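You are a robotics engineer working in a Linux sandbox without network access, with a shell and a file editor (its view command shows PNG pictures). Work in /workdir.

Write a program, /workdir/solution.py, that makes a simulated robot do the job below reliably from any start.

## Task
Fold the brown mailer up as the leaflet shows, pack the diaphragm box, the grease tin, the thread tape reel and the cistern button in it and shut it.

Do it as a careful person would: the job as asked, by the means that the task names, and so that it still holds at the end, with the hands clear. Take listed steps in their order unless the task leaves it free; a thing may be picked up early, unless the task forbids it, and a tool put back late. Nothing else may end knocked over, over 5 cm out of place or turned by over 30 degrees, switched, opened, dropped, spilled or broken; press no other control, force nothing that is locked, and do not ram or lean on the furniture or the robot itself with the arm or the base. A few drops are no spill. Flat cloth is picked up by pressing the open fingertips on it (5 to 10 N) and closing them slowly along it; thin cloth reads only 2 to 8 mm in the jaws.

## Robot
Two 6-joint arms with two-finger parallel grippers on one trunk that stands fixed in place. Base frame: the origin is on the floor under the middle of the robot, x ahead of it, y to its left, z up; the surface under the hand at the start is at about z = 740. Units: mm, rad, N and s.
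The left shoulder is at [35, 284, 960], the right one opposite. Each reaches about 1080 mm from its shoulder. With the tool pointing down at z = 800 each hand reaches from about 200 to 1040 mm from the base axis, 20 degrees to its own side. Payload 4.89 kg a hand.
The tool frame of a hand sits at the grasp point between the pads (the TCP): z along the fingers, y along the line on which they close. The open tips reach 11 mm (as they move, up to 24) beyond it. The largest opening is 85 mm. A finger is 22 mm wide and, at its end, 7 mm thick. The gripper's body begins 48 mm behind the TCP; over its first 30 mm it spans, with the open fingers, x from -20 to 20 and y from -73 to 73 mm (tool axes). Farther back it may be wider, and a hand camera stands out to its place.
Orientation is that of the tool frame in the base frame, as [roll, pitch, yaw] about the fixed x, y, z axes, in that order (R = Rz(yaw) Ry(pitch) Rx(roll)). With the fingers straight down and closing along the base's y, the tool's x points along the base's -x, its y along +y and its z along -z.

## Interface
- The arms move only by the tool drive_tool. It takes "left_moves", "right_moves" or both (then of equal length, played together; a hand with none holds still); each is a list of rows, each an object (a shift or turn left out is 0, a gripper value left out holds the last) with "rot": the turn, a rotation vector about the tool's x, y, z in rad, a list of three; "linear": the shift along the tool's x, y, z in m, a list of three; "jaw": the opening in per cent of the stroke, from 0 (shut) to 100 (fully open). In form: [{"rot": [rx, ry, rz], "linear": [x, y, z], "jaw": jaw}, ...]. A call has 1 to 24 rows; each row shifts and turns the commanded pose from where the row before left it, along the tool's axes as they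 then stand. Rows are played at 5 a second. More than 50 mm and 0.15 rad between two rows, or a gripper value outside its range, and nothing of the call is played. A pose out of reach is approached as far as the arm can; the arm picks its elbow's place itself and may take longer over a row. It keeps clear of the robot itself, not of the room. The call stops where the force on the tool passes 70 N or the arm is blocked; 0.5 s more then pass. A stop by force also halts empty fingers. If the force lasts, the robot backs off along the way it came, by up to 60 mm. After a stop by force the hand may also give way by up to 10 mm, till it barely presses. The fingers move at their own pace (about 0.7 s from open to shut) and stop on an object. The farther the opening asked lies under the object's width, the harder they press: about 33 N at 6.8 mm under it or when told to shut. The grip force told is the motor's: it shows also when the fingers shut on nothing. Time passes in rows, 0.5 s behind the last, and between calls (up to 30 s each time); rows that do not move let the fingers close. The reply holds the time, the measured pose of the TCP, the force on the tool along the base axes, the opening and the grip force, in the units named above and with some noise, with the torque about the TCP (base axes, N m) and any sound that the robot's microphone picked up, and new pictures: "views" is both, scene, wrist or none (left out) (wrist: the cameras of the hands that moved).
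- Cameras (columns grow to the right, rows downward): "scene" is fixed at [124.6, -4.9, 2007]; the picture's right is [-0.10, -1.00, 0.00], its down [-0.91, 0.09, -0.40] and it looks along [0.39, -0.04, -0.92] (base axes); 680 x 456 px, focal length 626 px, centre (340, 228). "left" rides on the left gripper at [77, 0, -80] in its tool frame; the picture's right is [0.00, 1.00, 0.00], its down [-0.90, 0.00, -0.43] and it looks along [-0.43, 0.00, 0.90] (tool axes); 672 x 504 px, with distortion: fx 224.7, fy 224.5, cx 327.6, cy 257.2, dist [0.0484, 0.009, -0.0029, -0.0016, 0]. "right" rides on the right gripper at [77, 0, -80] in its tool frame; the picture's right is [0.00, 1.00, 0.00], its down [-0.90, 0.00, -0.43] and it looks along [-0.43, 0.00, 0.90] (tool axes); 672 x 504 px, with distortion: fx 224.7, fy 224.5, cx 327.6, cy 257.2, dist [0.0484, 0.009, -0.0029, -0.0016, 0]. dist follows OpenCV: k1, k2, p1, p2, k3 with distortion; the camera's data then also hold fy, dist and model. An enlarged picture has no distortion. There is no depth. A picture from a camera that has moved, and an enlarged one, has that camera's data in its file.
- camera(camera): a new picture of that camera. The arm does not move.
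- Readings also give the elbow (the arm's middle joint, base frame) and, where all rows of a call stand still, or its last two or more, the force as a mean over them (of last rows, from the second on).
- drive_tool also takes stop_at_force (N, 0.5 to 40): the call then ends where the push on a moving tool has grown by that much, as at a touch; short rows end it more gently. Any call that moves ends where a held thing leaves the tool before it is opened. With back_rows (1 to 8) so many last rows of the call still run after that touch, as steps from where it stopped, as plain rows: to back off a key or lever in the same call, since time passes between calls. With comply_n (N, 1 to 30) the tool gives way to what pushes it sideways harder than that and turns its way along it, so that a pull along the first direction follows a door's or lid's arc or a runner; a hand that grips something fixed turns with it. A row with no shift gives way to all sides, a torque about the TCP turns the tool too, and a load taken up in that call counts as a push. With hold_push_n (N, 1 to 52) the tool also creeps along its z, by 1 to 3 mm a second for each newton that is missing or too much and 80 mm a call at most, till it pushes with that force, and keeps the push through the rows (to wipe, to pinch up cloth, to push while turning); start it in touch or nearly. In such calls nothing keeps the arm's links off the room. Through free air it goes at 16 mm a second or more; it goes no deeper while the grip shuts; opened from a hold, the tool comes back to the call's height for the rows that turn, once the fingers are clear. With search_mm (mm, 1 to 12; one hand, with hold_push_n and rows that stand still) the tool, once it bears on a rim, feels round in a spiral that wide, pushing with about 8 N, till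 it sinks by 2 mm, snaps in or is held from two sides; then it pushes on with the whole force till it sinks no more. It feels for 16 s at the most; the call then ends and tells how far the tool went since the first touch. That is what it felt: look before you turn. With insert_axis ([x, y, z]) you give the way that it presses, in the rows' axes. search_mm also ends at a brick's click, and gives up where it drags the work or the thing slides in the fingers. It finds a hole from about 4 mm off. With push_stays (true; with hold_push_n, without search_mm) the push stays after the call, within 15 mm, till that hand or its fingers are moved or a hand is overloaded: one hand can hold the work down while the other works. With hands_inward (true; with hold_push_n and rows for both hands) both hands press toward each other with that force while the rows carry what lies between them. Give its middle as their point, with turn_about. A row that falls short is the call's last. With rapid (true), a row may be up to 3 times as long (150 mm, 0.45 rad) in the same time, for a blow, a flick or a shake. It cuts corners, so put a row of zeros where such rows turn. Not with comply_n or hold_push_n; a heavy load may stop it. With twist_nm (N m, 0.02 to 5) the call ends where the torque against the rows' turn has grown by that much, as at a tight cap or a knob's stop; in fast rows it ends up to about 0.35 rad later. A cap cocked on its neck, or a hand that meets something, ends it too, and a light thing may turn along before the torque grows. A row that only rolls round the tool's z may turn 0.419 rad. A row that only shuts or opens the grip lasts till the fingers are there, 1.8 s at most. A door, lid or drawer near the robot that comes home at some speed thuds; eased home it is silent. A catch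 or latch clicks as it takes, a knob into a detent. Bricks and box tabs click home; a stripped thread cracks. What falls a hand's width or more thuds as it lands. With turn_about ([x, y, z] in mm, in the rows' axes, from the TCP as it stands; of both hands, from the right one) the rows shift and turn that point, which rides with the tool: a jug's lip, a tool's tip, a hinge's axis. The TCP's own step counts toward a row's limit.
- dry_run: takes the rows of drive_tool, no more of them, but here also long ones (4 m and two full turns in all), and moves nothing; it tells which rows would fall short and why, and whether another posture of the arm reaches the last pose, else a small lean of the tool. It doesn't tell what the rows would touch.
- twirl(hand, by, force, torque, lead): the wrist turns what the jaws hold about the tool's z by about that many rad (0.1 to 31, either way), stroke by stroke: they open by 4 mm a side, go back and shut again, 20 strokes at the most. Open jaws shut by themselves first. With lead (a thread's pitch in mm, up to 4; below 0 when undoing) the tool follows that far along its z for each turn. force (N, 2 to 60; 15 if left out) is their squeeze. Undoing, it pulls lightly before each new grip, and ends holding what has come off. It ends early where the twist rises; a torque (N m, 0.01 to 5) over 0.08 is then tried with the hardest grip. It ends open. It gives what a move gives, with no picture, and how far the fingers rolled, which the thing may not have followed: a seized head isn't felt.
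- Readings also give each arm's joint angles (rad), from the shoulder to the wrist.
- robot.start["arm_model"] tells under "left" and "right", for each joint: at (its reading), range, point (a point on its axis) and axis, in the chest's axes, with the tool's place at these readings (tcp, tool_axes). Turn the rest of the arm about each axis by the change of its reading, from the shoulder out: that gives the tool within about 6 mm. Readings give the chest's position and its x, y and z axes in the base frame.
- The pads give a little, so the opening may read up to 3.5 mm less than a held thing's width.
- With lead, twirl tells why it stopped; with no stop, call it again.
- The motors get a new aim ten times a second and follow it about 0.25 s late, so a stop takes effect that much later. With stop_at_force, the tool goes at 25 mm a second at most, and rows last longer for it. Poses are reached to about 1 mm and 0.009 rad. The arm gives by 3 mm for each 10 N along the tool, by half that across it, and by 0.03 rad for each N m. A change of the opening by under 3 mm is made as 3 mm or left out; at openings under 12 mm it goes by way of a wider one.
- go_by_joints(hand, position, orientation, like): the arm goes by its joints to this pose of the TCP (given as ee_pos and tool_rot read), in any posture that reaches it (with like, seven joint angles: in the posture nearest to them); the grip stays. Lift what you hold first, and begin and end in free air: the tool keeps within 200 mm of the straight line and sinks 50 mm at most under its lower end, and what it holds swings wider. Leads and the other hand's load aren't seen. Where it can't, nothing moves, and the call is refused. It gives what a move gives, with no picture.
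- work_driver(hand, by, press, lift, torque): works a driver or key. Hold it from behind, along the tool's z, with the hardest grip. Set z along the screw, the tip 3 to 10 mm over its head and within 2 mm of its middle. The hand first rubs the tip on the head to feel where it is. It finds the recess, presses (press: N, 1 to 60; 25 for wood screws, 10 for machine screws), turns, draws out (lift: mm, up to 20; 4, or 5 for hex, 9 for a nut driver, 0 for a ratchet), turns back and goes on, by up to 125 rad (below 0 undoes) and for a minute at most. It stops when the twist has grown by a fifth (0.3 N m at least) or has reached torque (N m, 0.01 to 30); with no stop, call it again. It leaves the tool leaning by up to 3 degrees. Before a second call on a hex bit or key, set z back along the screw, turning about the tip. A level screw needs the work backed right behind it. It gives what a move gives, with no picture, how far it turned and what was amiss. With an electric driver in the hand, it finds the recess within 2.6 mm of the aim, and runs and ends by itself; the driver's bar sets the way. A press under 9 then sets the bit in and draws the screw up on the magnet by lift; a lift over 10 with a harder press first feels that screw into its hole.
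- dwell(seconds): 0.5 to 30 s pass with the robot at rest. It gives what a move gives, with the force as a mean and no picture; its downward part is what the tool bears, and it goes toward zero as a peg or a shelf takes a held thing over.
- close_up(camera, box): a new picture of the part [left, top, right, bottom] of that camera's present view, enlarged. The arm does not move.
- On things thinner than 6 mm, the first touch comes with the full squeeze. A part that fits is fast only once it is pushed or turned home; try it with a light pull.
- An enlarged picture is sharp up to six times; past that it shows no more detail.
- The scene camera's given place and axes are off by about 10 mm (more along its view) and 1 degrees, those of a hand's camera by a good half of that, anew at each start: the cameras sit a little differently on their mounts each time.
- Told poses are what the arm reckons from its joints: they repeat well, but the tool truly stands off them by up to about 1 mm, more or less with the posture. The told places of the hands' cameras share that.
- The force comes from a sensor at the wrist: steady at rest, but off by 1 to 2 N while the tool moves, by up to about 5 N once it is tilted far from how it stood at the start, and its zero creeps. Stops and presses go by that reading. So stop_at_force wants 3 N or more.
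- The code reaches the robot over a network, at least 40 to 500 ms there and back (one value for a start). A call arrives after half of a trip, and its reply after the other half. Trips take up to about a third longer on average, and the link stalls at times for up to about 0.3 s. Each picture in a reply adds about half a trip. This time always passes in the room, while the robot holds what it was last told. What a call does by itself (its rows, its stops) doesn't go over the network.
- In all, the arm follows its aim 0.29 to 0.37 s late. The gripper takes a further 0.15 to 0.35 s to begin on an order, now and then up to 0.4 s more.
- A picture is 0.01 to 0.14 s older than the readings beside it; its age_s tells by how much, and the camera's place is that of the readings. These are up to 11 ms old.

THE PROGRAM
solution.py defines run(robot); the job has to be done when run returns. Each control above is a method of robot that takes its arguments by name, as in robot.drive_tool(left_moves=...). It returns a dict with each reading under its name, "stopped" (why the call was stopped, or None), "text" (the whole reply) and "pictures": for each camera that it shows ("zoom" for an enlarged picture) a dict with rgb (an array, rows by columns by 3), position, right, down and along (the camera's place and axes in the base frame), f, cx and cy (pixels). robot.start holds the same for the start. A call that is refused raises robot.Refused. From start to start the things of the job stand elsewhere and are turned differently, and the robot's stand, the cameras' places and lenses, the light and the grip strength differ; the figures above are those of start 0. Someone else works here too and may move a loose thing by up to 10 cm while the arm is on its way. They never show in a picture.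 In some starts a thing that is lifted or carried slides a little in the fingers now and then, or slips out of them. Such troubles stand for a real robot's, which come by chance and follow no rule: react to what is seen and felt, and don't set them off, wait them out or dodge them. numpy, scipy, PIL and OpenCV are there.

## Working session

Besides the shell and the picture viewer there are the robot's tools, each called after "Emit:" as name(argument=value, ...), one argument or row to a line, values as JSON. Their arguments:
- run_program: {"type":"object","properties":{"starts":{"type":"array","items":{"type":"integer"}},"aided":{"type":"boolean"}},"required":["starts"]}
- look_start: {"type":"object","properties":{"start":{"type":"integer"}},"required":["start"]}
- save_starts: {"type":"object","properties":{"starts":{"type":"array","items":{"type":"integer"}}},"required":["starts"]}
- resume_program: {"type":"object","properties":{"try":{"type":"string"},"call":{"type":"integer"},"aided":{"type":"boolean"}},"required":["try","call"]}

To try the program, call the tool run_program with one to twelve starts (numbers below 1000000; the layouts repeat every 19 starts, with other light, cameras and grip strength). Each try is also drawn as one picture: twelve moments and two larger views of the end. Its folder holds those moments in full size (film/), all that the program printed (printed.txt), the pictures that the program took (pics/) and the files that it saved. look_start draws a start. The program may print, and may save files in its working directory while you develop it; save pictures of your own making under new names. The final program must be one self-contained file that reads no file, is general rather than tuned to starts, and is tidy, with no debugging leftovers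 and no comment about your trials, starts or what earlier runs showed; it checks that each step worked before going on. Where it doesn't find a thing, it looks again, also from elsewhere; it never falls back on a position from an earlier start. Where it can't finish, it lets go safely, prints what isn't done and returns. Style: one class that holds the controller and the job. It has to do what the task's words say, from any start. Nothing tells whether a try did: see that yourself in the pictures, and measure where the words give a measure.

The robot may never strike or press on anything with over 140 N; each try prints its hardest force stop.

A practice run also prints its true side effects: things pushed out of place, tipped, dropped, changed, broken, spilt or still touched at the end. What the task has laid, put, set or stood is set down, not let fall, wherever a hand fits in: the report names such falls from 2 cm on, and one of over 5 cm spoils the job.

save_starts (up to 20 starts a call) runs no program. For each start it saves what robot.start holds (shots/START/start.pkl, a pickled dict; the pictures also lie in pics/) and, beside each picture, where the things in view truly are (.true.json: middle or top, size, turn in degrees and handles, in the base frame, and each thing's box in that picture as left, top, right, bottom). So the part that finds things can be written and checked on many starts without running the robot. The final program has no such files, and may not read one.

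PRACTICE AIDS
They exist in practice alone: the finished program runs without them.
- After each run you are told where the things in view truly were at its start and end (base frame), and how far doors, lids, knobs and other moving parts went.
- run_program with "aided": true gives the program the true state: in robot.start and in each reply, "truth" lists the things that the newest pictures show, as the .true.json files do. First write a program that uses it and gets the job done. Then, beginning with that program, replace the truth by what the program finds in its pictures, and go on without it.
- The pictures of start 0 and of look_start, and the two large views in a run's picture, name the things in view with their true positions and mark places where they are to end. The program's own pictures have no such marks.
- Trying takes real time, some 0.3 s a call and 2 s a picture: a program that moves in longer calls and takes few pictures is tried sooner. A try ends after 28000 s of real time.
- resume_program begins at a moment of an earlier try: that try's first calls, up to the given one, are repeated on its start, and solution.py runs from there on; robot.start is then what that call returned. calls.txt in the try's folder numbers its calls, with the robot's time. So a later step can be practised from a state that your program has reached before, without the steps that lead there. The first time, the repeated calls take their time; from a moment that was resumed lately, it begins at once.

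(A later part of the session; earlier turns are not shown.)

```bash
cd /workdir; ls; wc -l dev/*.py; cat dev/mk.sh
```

```text
dev
pics
runs
shots
solution.py
start0
    36 dev/aid.py
    25 dev/data.py
    18 dev/e1.py
    17 dev/e10.py
     8 dev/e11.py
     6 dev/e12.py
    14 dev/e13.py
    27 dev/e2.py
    14 dev/e3.py
    31 dev/e4.py
    19 dev/e5.py
    35 dev/e6.py
    33 dev/e7.py
    27 dev/e8.py
    15 dev/e9.py
    25 dev/edge0.py
   310 dev/fold.py
   310 dev/fold_run36.py
    17 dev/geom.py
    26 dev/ghost.py
    24 dev/kin.py
    88 dev/lib0.py
  1065 dev/main.py
   132 dev/mot.py
   216 dev/part2.py
    46 dev/reach.py
     7 dev/sheet.py
   238 dev/sim.py
     8 dev/t0.py
    16 dev/t1.py
    11 dev/t2.py
    12 dev/t3.py
   108 dev/tail.py
    21 dev/topdown.py
    14 dev/v1.py
    17 dev/v2.py
    12 dev/v3.py
    13 dev/v4.py
   243 dev/vis.py
  3304 total
#!/bin/bash
cd /workdir; if [ "$1" = final ]; then cp dev/main.py solution.py; else cat dev/main.py dev/tail.py $@ > solution.py; fi; python3 -c "import solution"
```

```bash
cd /workdir; sed -n 1,420p dev/main.py
```

```text
"""Folds the brown mailer, packs the four things into it and shuts it.

Lengths are in mm and angles in degrees. The table's frame has x to the robot's right, y ahead and z up
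from the table top. The mailer's frame sits in the middle of its base with y toward the lid; the mailer
is folded at the table's front edge, where both frames are parallel and a finger can get under the card.
"""
import math
import re

import cv2
import numpy as np
from scipy.spatial.transform import Rotation as Rot


def vec(*values):
    return np.array(values, float)


def unit(v):
    return v / np.linalg.norm(v)


def sin(angle):
    return math.sin(math.radians(angle))


def cos(angle):
    return math.cos(math.radians(angle))


def wrap(angle):
    return (angle + 180) % 360 - 180


def turn(axis, angle):
    return Rot.from_rotvec(axis * math.radians(angle)).as_matrix()


def oblong(x0, x1, y0, y1):
    return [(x0, y0), (x1, y0), (x1, y1), (x0, y1)]


X, Y, Z = np.eye(3)
HANDS = ('left', 'right')
SIDES = (-1, 1)
TABLE_ORIGIN, TABLE_AXES = vec(0, 0, 740), turn(Z, -90)
SHOULDERS = {'left': vec(-420, 60, 220), 'right': vec(420, 60, 220)}
WORK_X = -50.

BOX, TIN, REEL, BUTTON = 'diaphragm box', 'grease tin', 'thread tape reel', 'cistern button'
WIDTH = {BOX: 44, TIN: 45, REEL: 52, BUTTON: 50}
HEIGHT = {BOX: 19, TIN: 19, REEL: 17, BUTTON: 19}
BOX_LENGTH = 56
STACKS = {BOX: (-36, None), TIN: (-36, BOX), REEL: (33, None), BUTTON: (33, REEL)}
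PACKING_LEAN = 12

CARD = 3.
MIDDLE = vec(0, 75, 0)
EAR = [(89.8, 59.6), (138, 59.6), (141.8, 63.5), (141.8, 86), (117, 100.5), (89.8, 102.5)]
WING = [(81.9, 106.5), (88, 107.8), (94, 111.2), (100.8, 117.8), (107.5, 127), (114, 138.5), (120.5, 152),
        (120.5, 193), (81.9, 207)]
LINING = [(148.1, 53.5), (193.5, 51), (195.8, 39), (195.8, 20), (193.7, 17)]
FLAP = [(77, 214), (77, 233.5), (75.5, 242), (71.2, 248.5), (64, 253.8), (55.8, 255.4)]


def blank_panels():
    """The panels of the flat blank: the panel each hangs on, a point of its crease, its axis and its outline."""
    panels = {'base': (None, 0 * X, X, oblong(-93.3, 93.3, -56.5, 56.5)),
              'front': ('base', -56.5 * Y, -X, oblong(-89.8, 89.8, -104.4, -56.5)),
              'back': ('base', 56.5 * Y, X, oblong(-89.8, 89.8, 56.5, 104.4)),
              'lid': ('back', 104.4 * Y, X, oblong(-81.9, 81.9, 104.4, 214)),
              'flap': ('lid', 214 * Y, X, FLAP + [(-x, y) for x, y in FLAP[::-1]])}
    for hand, side in zip(HANDS, SIDES):
        for name, parent, crease, outline in (
                ('front ear', 'front', 89.8, [(x, -y) for x, y in EAR]),
                ('back ear', 'back', 89.8, EAR),
                ('wing', 'lid', 81.9, WING),
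                ('wall', 'base', 93.3, oblong(93.3, 141.3, -58, 58)),
                ('top', hand + ' wall', 141.3, oblong(141.3, 148.1, -53.7, 53.7)),
                ('lining', hand + ' top', 148.1, LINING + [(x, -y) for x, y in LINING[::-1]])):
            panels[f'{hand} {name}'] = parent, side * crease * X, -side * Y, [(side * x, y) for x, y in outline]
    return {name: (parent, crease + CARD / 2 * Z, axis, np.c_[outline, np.zeros(len(outline))])
            for name, (parent, crease, axis, outline) in panels.items()}


def rim_points():
    """Points along all panel edges: their panel, place, direction along the edge and way out of the panel."""
    rows = []
    for index, (_, _, _, outline) in enumerate(PANELS.values()):
        for a, b in zip(outline, np.roll(outline, -1, 0)):
            along, count = unit(b - a), round((np.linalg.norm(b - a) - 3) / 6)
            out = np.cross(along, Z) * np.sign(np.cross(along, Z) @ (a - outline.mean(0)))
            rows += [(index, *((a + b) / 2 + along * 6 * (k - (count - 1) / 2)), *along, *out) for k in range(count)]
    rows = np.array(rows)
    return rows[:, 0].astype(int), rows[:, 1:4], rows[:, 4:7], rows[:, 7:]


PANELS = blank_panels()
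RIM = rim_points()


def panel_frames(shape):
    """Origin and axes of each panel for a shape: the mailer's x, y and yaw, and each panel's fold angle."""
    frames = {'base': (vec(shape['x'], shape['y'], 0), turn(Z, shape['yaw']))}
    for name, (parent, crease, axis, _) in list(PANELS.items())[1:]:
        (p, R), fold = frames[parent], turn(axis, shape[name])
        frames[name] = p + R @ (crease - fold @ crease), R @ fold
    return frames


def placed(shape, panel, points):
    """Where points of the flat blank, each on its panel, are on the table."""
    p, R = map(np.array, zip(*panel_frames(shape).values()))
    return p[panel] + np.einsum('nij,nj->ni', R[panel], points)


def attitude(spin=0., side=0., back=0.):
    """Tool axes: fingers down and camera in front, then spun about z and leant toward +x and +y."""
    return turn(X, -back) @ turn(Y, side) @ turn(Z, spin) @ np.array([[0, -1, 0], [-1, 0, 0], [0, 0, -1.]])


def tip_length(width):
    """How far the fingertips reach beyond the TCP at this opening."""
    return math.sqrt(57.5 ** 2 - (width / 2 - 5.7) ** 2) - 33


def against(point, normal, R):
    """Tip place at which the outermost corner of the shut fingers touches a face at point."""
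    return np.asarray(point, float) + normal * (11 * abs(normal @ R[:, 0]) + 7.5 * abs(normal @ R[:, 1]))


def spare_reach(hand, tip, R):
    """How much farther the arm could stretch than this pose on the table needs."""
    wrist = tip - 266 * R[:, 2] - SHOULDERS[hand]
    return 900 - math.sqrt(max(0, wrist @ wrist - 133 ** 2))


def sample(image, pixels):
    flat = pixels.reshape(-1, 1, 2).astype(np.float32)
    parts = [cv2.remap(image, part, None, cv2.INTER_LINEAR) for part in np.split(flat, range(30000, len(flat), 30000))]
    return np.concatenate(parts).reshape(pixels.shape[:-1] + image.shape[2:])


def correlate(image, template):
    return cv2.filter2D(np.float32(image), -1, np.float32(template), borderType=cv2.BORDER_CONSTANT)


class MailerPacker:
    def __init__(self, robot):
        self.robot = robot
        self.now = robot.start
        self.aim = {hand: self.measured(hand) for hand in HANDS}
        self.jaw = {hand: min(85., self.now[hand + '_grip_width']) for hand in HANDS}
        self.origin, self.axes = 0 * Z, np.eye(3)
        self.mounts = {hand: np.zeros(6) for hand in HANDS}
        self.carrying = None
        self.edge = None
        self.shape = None
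        self.things = {}

    # ---------------------------------------------------------------- moving

    def measured(self, hand):
        R = Rot.from_euler('xyz', self.now[hand + '_tool_rot']).as_matrix()
        return TABLE_AXES.T @ (self.now[hand + '_ee_pos'] - TABLE_ORIGIN), TABLE_AXES.T @ R

    def use_table_frame(self):
        self.origin, self.axes = 0 * Z, np.eye(3)

    def use_mailer_frame(self):
        self.origin, self.axes = panel_frames(self.shape)['base']

    def tip(self, hand):
        """The middle between the fingertips and the tool's axes, as commanded, in the frame in use."""
        p, R = self.aim[hand]
        return self.axes.T @ (p + R[:, 2] * tip_length(self.jaw[hand]) - self.origin), self.axes.T @ R

    def play(self, steps, **options):
        """One drive call through the given (TCP, axes, opening) of each hand; tells why it stopped."""
        moves = {}
        for hand, poses in steps.items():
            (p0, R0), rows = self.aim[hand], []
            for p, R, width in poses:
                rows.append({'linear': (R0.T @ (p - p0) / 1000).tolist(),
                             'rot': Rot.from_matrix(R0.T @ R).as_rotvec().tolist()})
                if width != self.jaw[hand]:
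                    rows[-1]['jaw'], self.jaw[hand] = width / .85, width
                p0, R0 = p, R
            moves[hand + '_moves'], self.aim[hand] = rows, (p0, R0)
        self.now = self.robot.drive_tool(**moves, **options)
        stopped = self.now['stopped'] or ('out of reach' if 'out of reach' in self.now['text'] else None)
        if stopped:
            self.aim.update({hand: self.measured(hand) for hand in steps})
        return stopped

    def move(self, left=None, right=None, speed=200., rate=40., **options):
        """Follows paths of (tip, axes or None[, opening]), two of them in step; False if ended by a touch."""
        paths = {hand: path for hand, path in zip(HANDS, (left, right)) if path}
        at = {hand: self.tip(hand) + (self.jaw[hand],) for hand in paths}
        steps, total = {hand: [] for hand in paths}, 0
        for index in range(max(map(len, paths.values()))):
            goals, count = {}, 1
            for hand, path in paths.items():
                (p0, R0, width0), (p, R, *width) = at[hand], path[min(index, len(path) - 1)]
                goals[hand] = np.asarray(p, float), R0 if R is None else R, width[0] if width else width0
                way, angle = np.linalg.norm(p - p0), Rot.from_matrix(R0.T @ goals[hand][1]).magnitude()
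                count = max(count, 5 * way / speed, (way + 25 * angle) / 36, 5 * math.degrees(angle) / rate)
            count = math.ceil(count - 1e-6)
            for hand, (p, R, width) in goals.items():
                p0, R0, width0 = at[hand]
                spin = Rot.from_matrix(R0.T @ R).as_rotvec()
                for k in np.arange(1, count + 1) / count:
                    axes = self.axes @ R0 @ Rot.from_rotvec(spin * k).as_matrix()
                    length = tip_length(width0) * (1 - k) + tip_length(width) * k
                    steps[hand].append((self.origin + self.axes @ (p0 + (p - p0) * k) - axes[:, 2] * length, axes, width))
            at.update(goals)
            total += count
        done = 0
        while done < total:
            stopped = self.play({hand: poses[done:done + 24] for hand, poses in steps.items()}, **options)
            if not stopped:
                done += 24
            elif 'left the tool' in stopped and not self.carrying:
                done += int(re.search(r'row (\d+)|$', stopped).group(1) or 1) - 1
            elif 'stop_at_force' in options and 'left the tool' not in stopped and 'reach' not in stopped:
                return False
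            else:
                raise RuntimeError(stopped)
        return True

    def go(self, hand, *path, **options):
        return self.move(**{hand: path}, **options)

    def grip(self, hand, width):
        self.play({hand: [self.aim[hand] + (width,)]})
        return self.now[hand + '_grip_width']

    def hover(self, poses):
        """Takes both shut hands to (tip, axes) poses over the table, drawn in as far as their reach needs."""
        self.use_table_frame()
        paths = []
        for hand, (tip, R) in zip(HANDS, poses):
            tip, here = np.array(tip, float), self.tip(hand)[0]
            while spare_reach(hand, tip, R) < 15:
                tip += 10 * unit((SHOULDERS[hand] - tip) * (1, 1, 0))
            paths.append([((here[0], here[1], max(here[2], tip[2] - 40)), None), (tip, R, 0)])
        self.move(*paths)

    def withdraw(self):
        """Sets down what is carried, lets go of the card and draws both hands back along their fingers."""
        self.use_table_frame()
        for hand in HANDS:
            try:
                if self.carrying == hand and self.now[hand + '_grip_width'] > 30:
                    self.go(hand, (self.tip(hand)[0] * (1, 1, 0) + 3 * Z, None), speed=25, stop_at_force=4)
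            except RuntimeError as error:
                print('Setting down:', error)
        self.carrying = None
        for hand in HANDS:
            self.aim[hand] = self.measured(hand)
            width = self.now[hand + '_grip_width']
            if width > 1.5 and self.now[hand + '_grasp_force'] > 5:
                self.grip(hand, min(85, width + 16))
            tip, R = self.tip(hand)
            if tip[2] < 130:
                self.go(hand, (tip - 70 * R[:, 2], None), ((tip - 70 * R[:, 2]) * (1, 1, 0) + 200 * Z, None), speed=100)

    # ---------------------------------------------------------------- seeing

    def prepare(self, hand, picture, width):
        """A hand camera's picture, white-balanced, with its card colour and the part that the fingers leave free."""
        free = np.zeros(picture['rgb'].shape[:2], np.float32)
        free[3:-3, 3:-3] = 1
        if width < 5:
            finger = [(0, 255), (40, 255), (70, 312), (370, 504), (0, 504)]
        else:
            finger = [(0, 350), (.85 * width, 350), (.8 * width, 262), (150, 262), (170, 315), (370, 400), (370, 504), (0, 504)]
        for side in SIDES:
            cv2.fillPoly(free, [np.int32(np.multiply(finger, (side, 1)) + (picture['cx'], 0))], 0)
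        rgb = cv2.GaussianBlur(picture['rgb'].astype(np.float32), (0, 0), .7)
        tints = (rgb + 1) / (rgb[..., 1:2] + 1)
        grey = (free > 0) & (rgb[..., 1] > 40) & (abs(tints[..., 0] / tints[..., 2] - 1) < .25)
        if grey.any():
            rgb /= np.median(tints[grey], 0)
        brown = rgb[..., 0] - rgb[..., 2]
        return dict(picture, hand=hand, rgb=rgb, free=free, brown=brown, card=brown / (rgb[..., 0] + 15),
                    position=TABLE_AXES.T @ (picture['position'] - TABLE_ORIGIN),
                    axes=np.array([picture[key] for key in ('right', 'down', 'along')]) @ TABLE_AXES)

    def look(self, *hands):
        self.play({hand: [self.aim[hand] + (self.jaw[hand],)] for hand in hands}, views='wrist')
        return [self.prepare(hand, self.now['pictures'][hand], self.jaw[hand]) for hand in hands]

    def look_from(self, centre, x, y, z, spin=0, side=0, back=0):
        """Pictures from both hands, which stand at mirrored poses about centre."""
        self.hover([(centre + (s * x, y, z), attitude(s * spin, s * side, back)) for s in SIDES])
        return self.look(*HANDS)

    def project(self, view, points, mounts=None):
        mount = (mounts or self.mounts)[view['hand']]
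        local = ((points - view['position']) @ view['axes'].T - mount[:3]) @ Rot.from_rotvec(np.radians(mount[3:])).as_matrix()
        depth = np.maximum(local[..., 2], .2 * np.hypot(local[..., 0], local[..., 1]) + 1)
        x, y = local[..., 0] / depth, local[..., 1] / depth
        k1, k2, p1, p2, k3 = view['dist']
        r2 = x * x + y * y
        gain = 1 + r2 * (k1 + r2 * (k2 + r2 * k3))
        return np.stack([view['cx'] + view['f'] * (x * gain + 2 * p1 * x * y + p2 * (r2 + 2 * x * x)),
                         view['cy'] + view['fy'] * (y * gain + p1 * (r2 + 2 * y * y) + 2 * p2 * x * y)], -1)

    def lay_out(self, views, image_of, xs, ys, z):
        """An image of each view laid out on a level grid, and where each view sees that grid."""
        grid = np.stack(np.broadcast_arrays(xs[:, None], ys, z), -1)
        pixels = [self.project(view, grid) for view in views]
        return (np.array([sample(image_of(view), p) for view, p in zip(views, pixels)]),
                np.array([sample(view['free'], p) > .99 for view, p in zip(views, pixels)]))

    def silhouette(self, view, shape):
        mask = np.zeros(view['free'].shape, np.uint8)
        for (p, R), (_, _, _, outline) in zip(panel_frames(shape).values(), PANELS.values()):
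            corners = self.project(view, p + np.vstack([outline, outline + CARD * Z]) @ R.T)
            cv2.fillConvexPoly(mask, cv2.convexHull(np.int32(16 * np.clip(corners, -2000, 2000))), 1, shift=4)
        return mask

    def scan(self, views, shape, ranges):
        """Varies one quantity of the shape after the other so that its silhouettes cover the card best."""
        votes = [np.clip(view['card'] * 20 - 3.5, -1, 1) * view['free'] for view in views]
        for name, values in ranges:
            trials = [{**shape, name: float(value)} for value in values]
            scores = [sum(cv2.mean(vote * self.silhouette(view, trial))[0] for view, vote in zip(views, votes))
                      - 1e-6 * abs(trial[name] - shape[name]) for trial in trials]
            shape = trials[int(np.argmax(scores))]
        return shape

    def match_rim(self, view, shape, reach):
        """Looks for the card's border within reach pixels of each point of the expected silhouette."""
        panel, point, along, out = RIM
        low, high, ahead, beyond = (self.project(view, placed(shape, panel, point + step))
                                    for step in (0, CARD * Z, along, out + CARD / 2 * Z))
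        normal = (ahead - low)[:, ::-1] * (1, -1)
        normal /= np.linalg.norm(normal, axis=1, keepdims=True) + 1e-9
        normal *= np.where(np.sum(normal * (beyond - (low + high) / 2), 1) < 0, -1, 1)[:, None]
        upper = np.sum(normal * (high - low), 1, keepdims=True) > 0
        pixel = np.where(upper, high, low)
        steps = np.arange(-reach - 3, reach + 3.1, .5)
        line = pixel[:, None] + steps[:, None] * normal[:, None]
        mask = np.float32(self.silhouette(view, shape))
        keep = (sample(mask, pixel + 3 * normal) + sample(mask, pixel + 6 * normal) == 0) & (sample(view['free'], line).min(1) > .99)
        brown, card = sample(view['brown'], line), sample(view['card'], line)
        drop = (brown[:, 4:-8] - brown[:, 8:-4]) * (card[:, :-12] > .2) * (card[:, 12:] < .14)
        best = drop.argmax(1)
        slope = np.maximum(0, -np.take_along_axis(np.diff(brown), best[:, None] + np.arange(1, 11), 1)) ** 2
        offset = steps[best + 1] + .25 + .5 * (slope @ np.arange(10)) / (slope.sum(1) + 1e-9)
        match = dict(panel=panel, point=point + CARD * Z * upper, normal=normal, found=drop.max(1) > 5,
                     pixel=pixel + offset[:, None] * normal)
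        return {key: values[keep] for key, values in match.items()}

    def fit(self, views, shape, spread, calibrate=False):
        """Fits the quantities in spread, and on demand the cameras' mounts, to the card's border in the views.

        Returns the shape and the share of its silhouette that was found in the pictures."""
        names = list(spread)
        prior = np.r_[[shape[name] for name in names], np.zeros(12 * calibrate)]
        scale = np.r_[list(spread.values()), [5, 5, 8, .6, .6, .6] * 2 * calibrate]
        state = prior.copy()

        def unpack(state):
            mounts = dict(zip(HANDS, state[-12:].reshape(2, 6))) if calibrate else self.mounts
            return {**shape, **dict(zip(names, state))}, mounts

        def misses(state):
            trial, mounts = unpack(state)
            return np.concatenate([np.sum((self.project(view, placed(trial, m['panel'], m['point']), mounts) - m['pixel']) * m['normal'], 1)
                                   for view, m in zip(views, matches)])

        for reach in (14, 10, 6, 4, 3, 3):
            trial, self.mounts = unpack(state)
            matches = [self.match_rim(view, trial, reach) for view in views]
            found, miss = np.concatenate([m['found'] for m in matches]), misses(state)
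            slopes = 100 * np.array([misses(state + .01 * step) - miss for step in np.eye(len(state))]).T
            change = np.zeros(len(state))
            for width in (reach / 2, reach / 3, reach / 4, reach / 4):
                weight = found / (1 + ((miss + slopes @ change) / width) ** 2) ** 2 / 4
                change = np.linalg.solve(slopes.T * weight @ slopes + np.diag(scale ** -2.),
                                         (prior - state) / scale ** 2 - slopes.T @ (weight * miss))
            state = state + change
        shape, self.mounts = unpack(state)
        return shape, np.sum(found & (abs(miss) < 2)) / max(40, len(miss))

    def search_blank(self, views):
        """The rough pose of the flat blank anywhere on the table."""
        xs, ys = np.arange(-600., 600, 4), np.arange(150., 1250, 4)
        card, seen = self.lay_out(views, lambda view: np.float32(view['card'] > .2), xs, ys, CARD)
        votes = ((2 * card - 1) * seen).sum(0) / np.maximum(1, seen.sum(0))
        best = -np.inf,
        for yaw in range(-180, 180, 4):
            inside = np.zeros((131, 131), np.uint8)
            for _, _, _, outline in PANELS.values():
                cv2.fillPoly(inside, [np.int32(((outline - MIDDLE) @ turn(Z, yaw).T)[:, 1::-1] * 4 + 65 * 16)], 1, shift=4)
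            template = 2. * inside - cv2.dilate(inside, np.ones((11, 11), np.uint8))
            _, score, _, (column, row) = cv2.minMaxLoc(correlate(votes, template))
            best = max(best, (score, yaw, xs[row], ys[column]))
        x, y, _ = vec(*best[2:], 0) - turn(Z, best[1]) @ MIDDLE
        return {**dict.fromkeys(PANELS, 0.), 'x': x, 'y': y, 'yaw': float(best[1])}

    def search_edge(self, views):
        """The y of the table's front edge: its wooden face seen from in front, a step in colour from behind."""
        xs, ys = np.arange(-360., 360, 4), np.arange(270., 760, .5)
        images, seen = self.lay_out(views, lambda view: np.log(view['rgb'] + 10), xs, ys, 0)
        step = (images[:, :, :-8] - images[:, :, 8:]).reshape(len(views), 18, 10, -1, 3).mean(2)
        seen = (seen[:, :, :-8] & seen[:, :, 8:]).reshape(len(views), 18, 10, -1).all(2)
        ys = ys[4:-4]
        in_front = np.array([view['position'][1] < ys - 30 for view in views])[:, None]
        votes = np.tanh(np.where(in_front, step[..., 0] - step[..., 2], np.linalg.norm(step, axis=3)) / .3) * seen
        score = (votes.sum(0) / (seen.sum(0) + .5)).mean(0)
        return ys[score.argmax()] if score.max() > .25 else None

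    @staticmethod
    def tint(name, rgb):
        """How much each pixel has of the thing's own colour; for the button, of any colour."""
        r, g, b = np.moveaxis(rgb, -1, 0)
```

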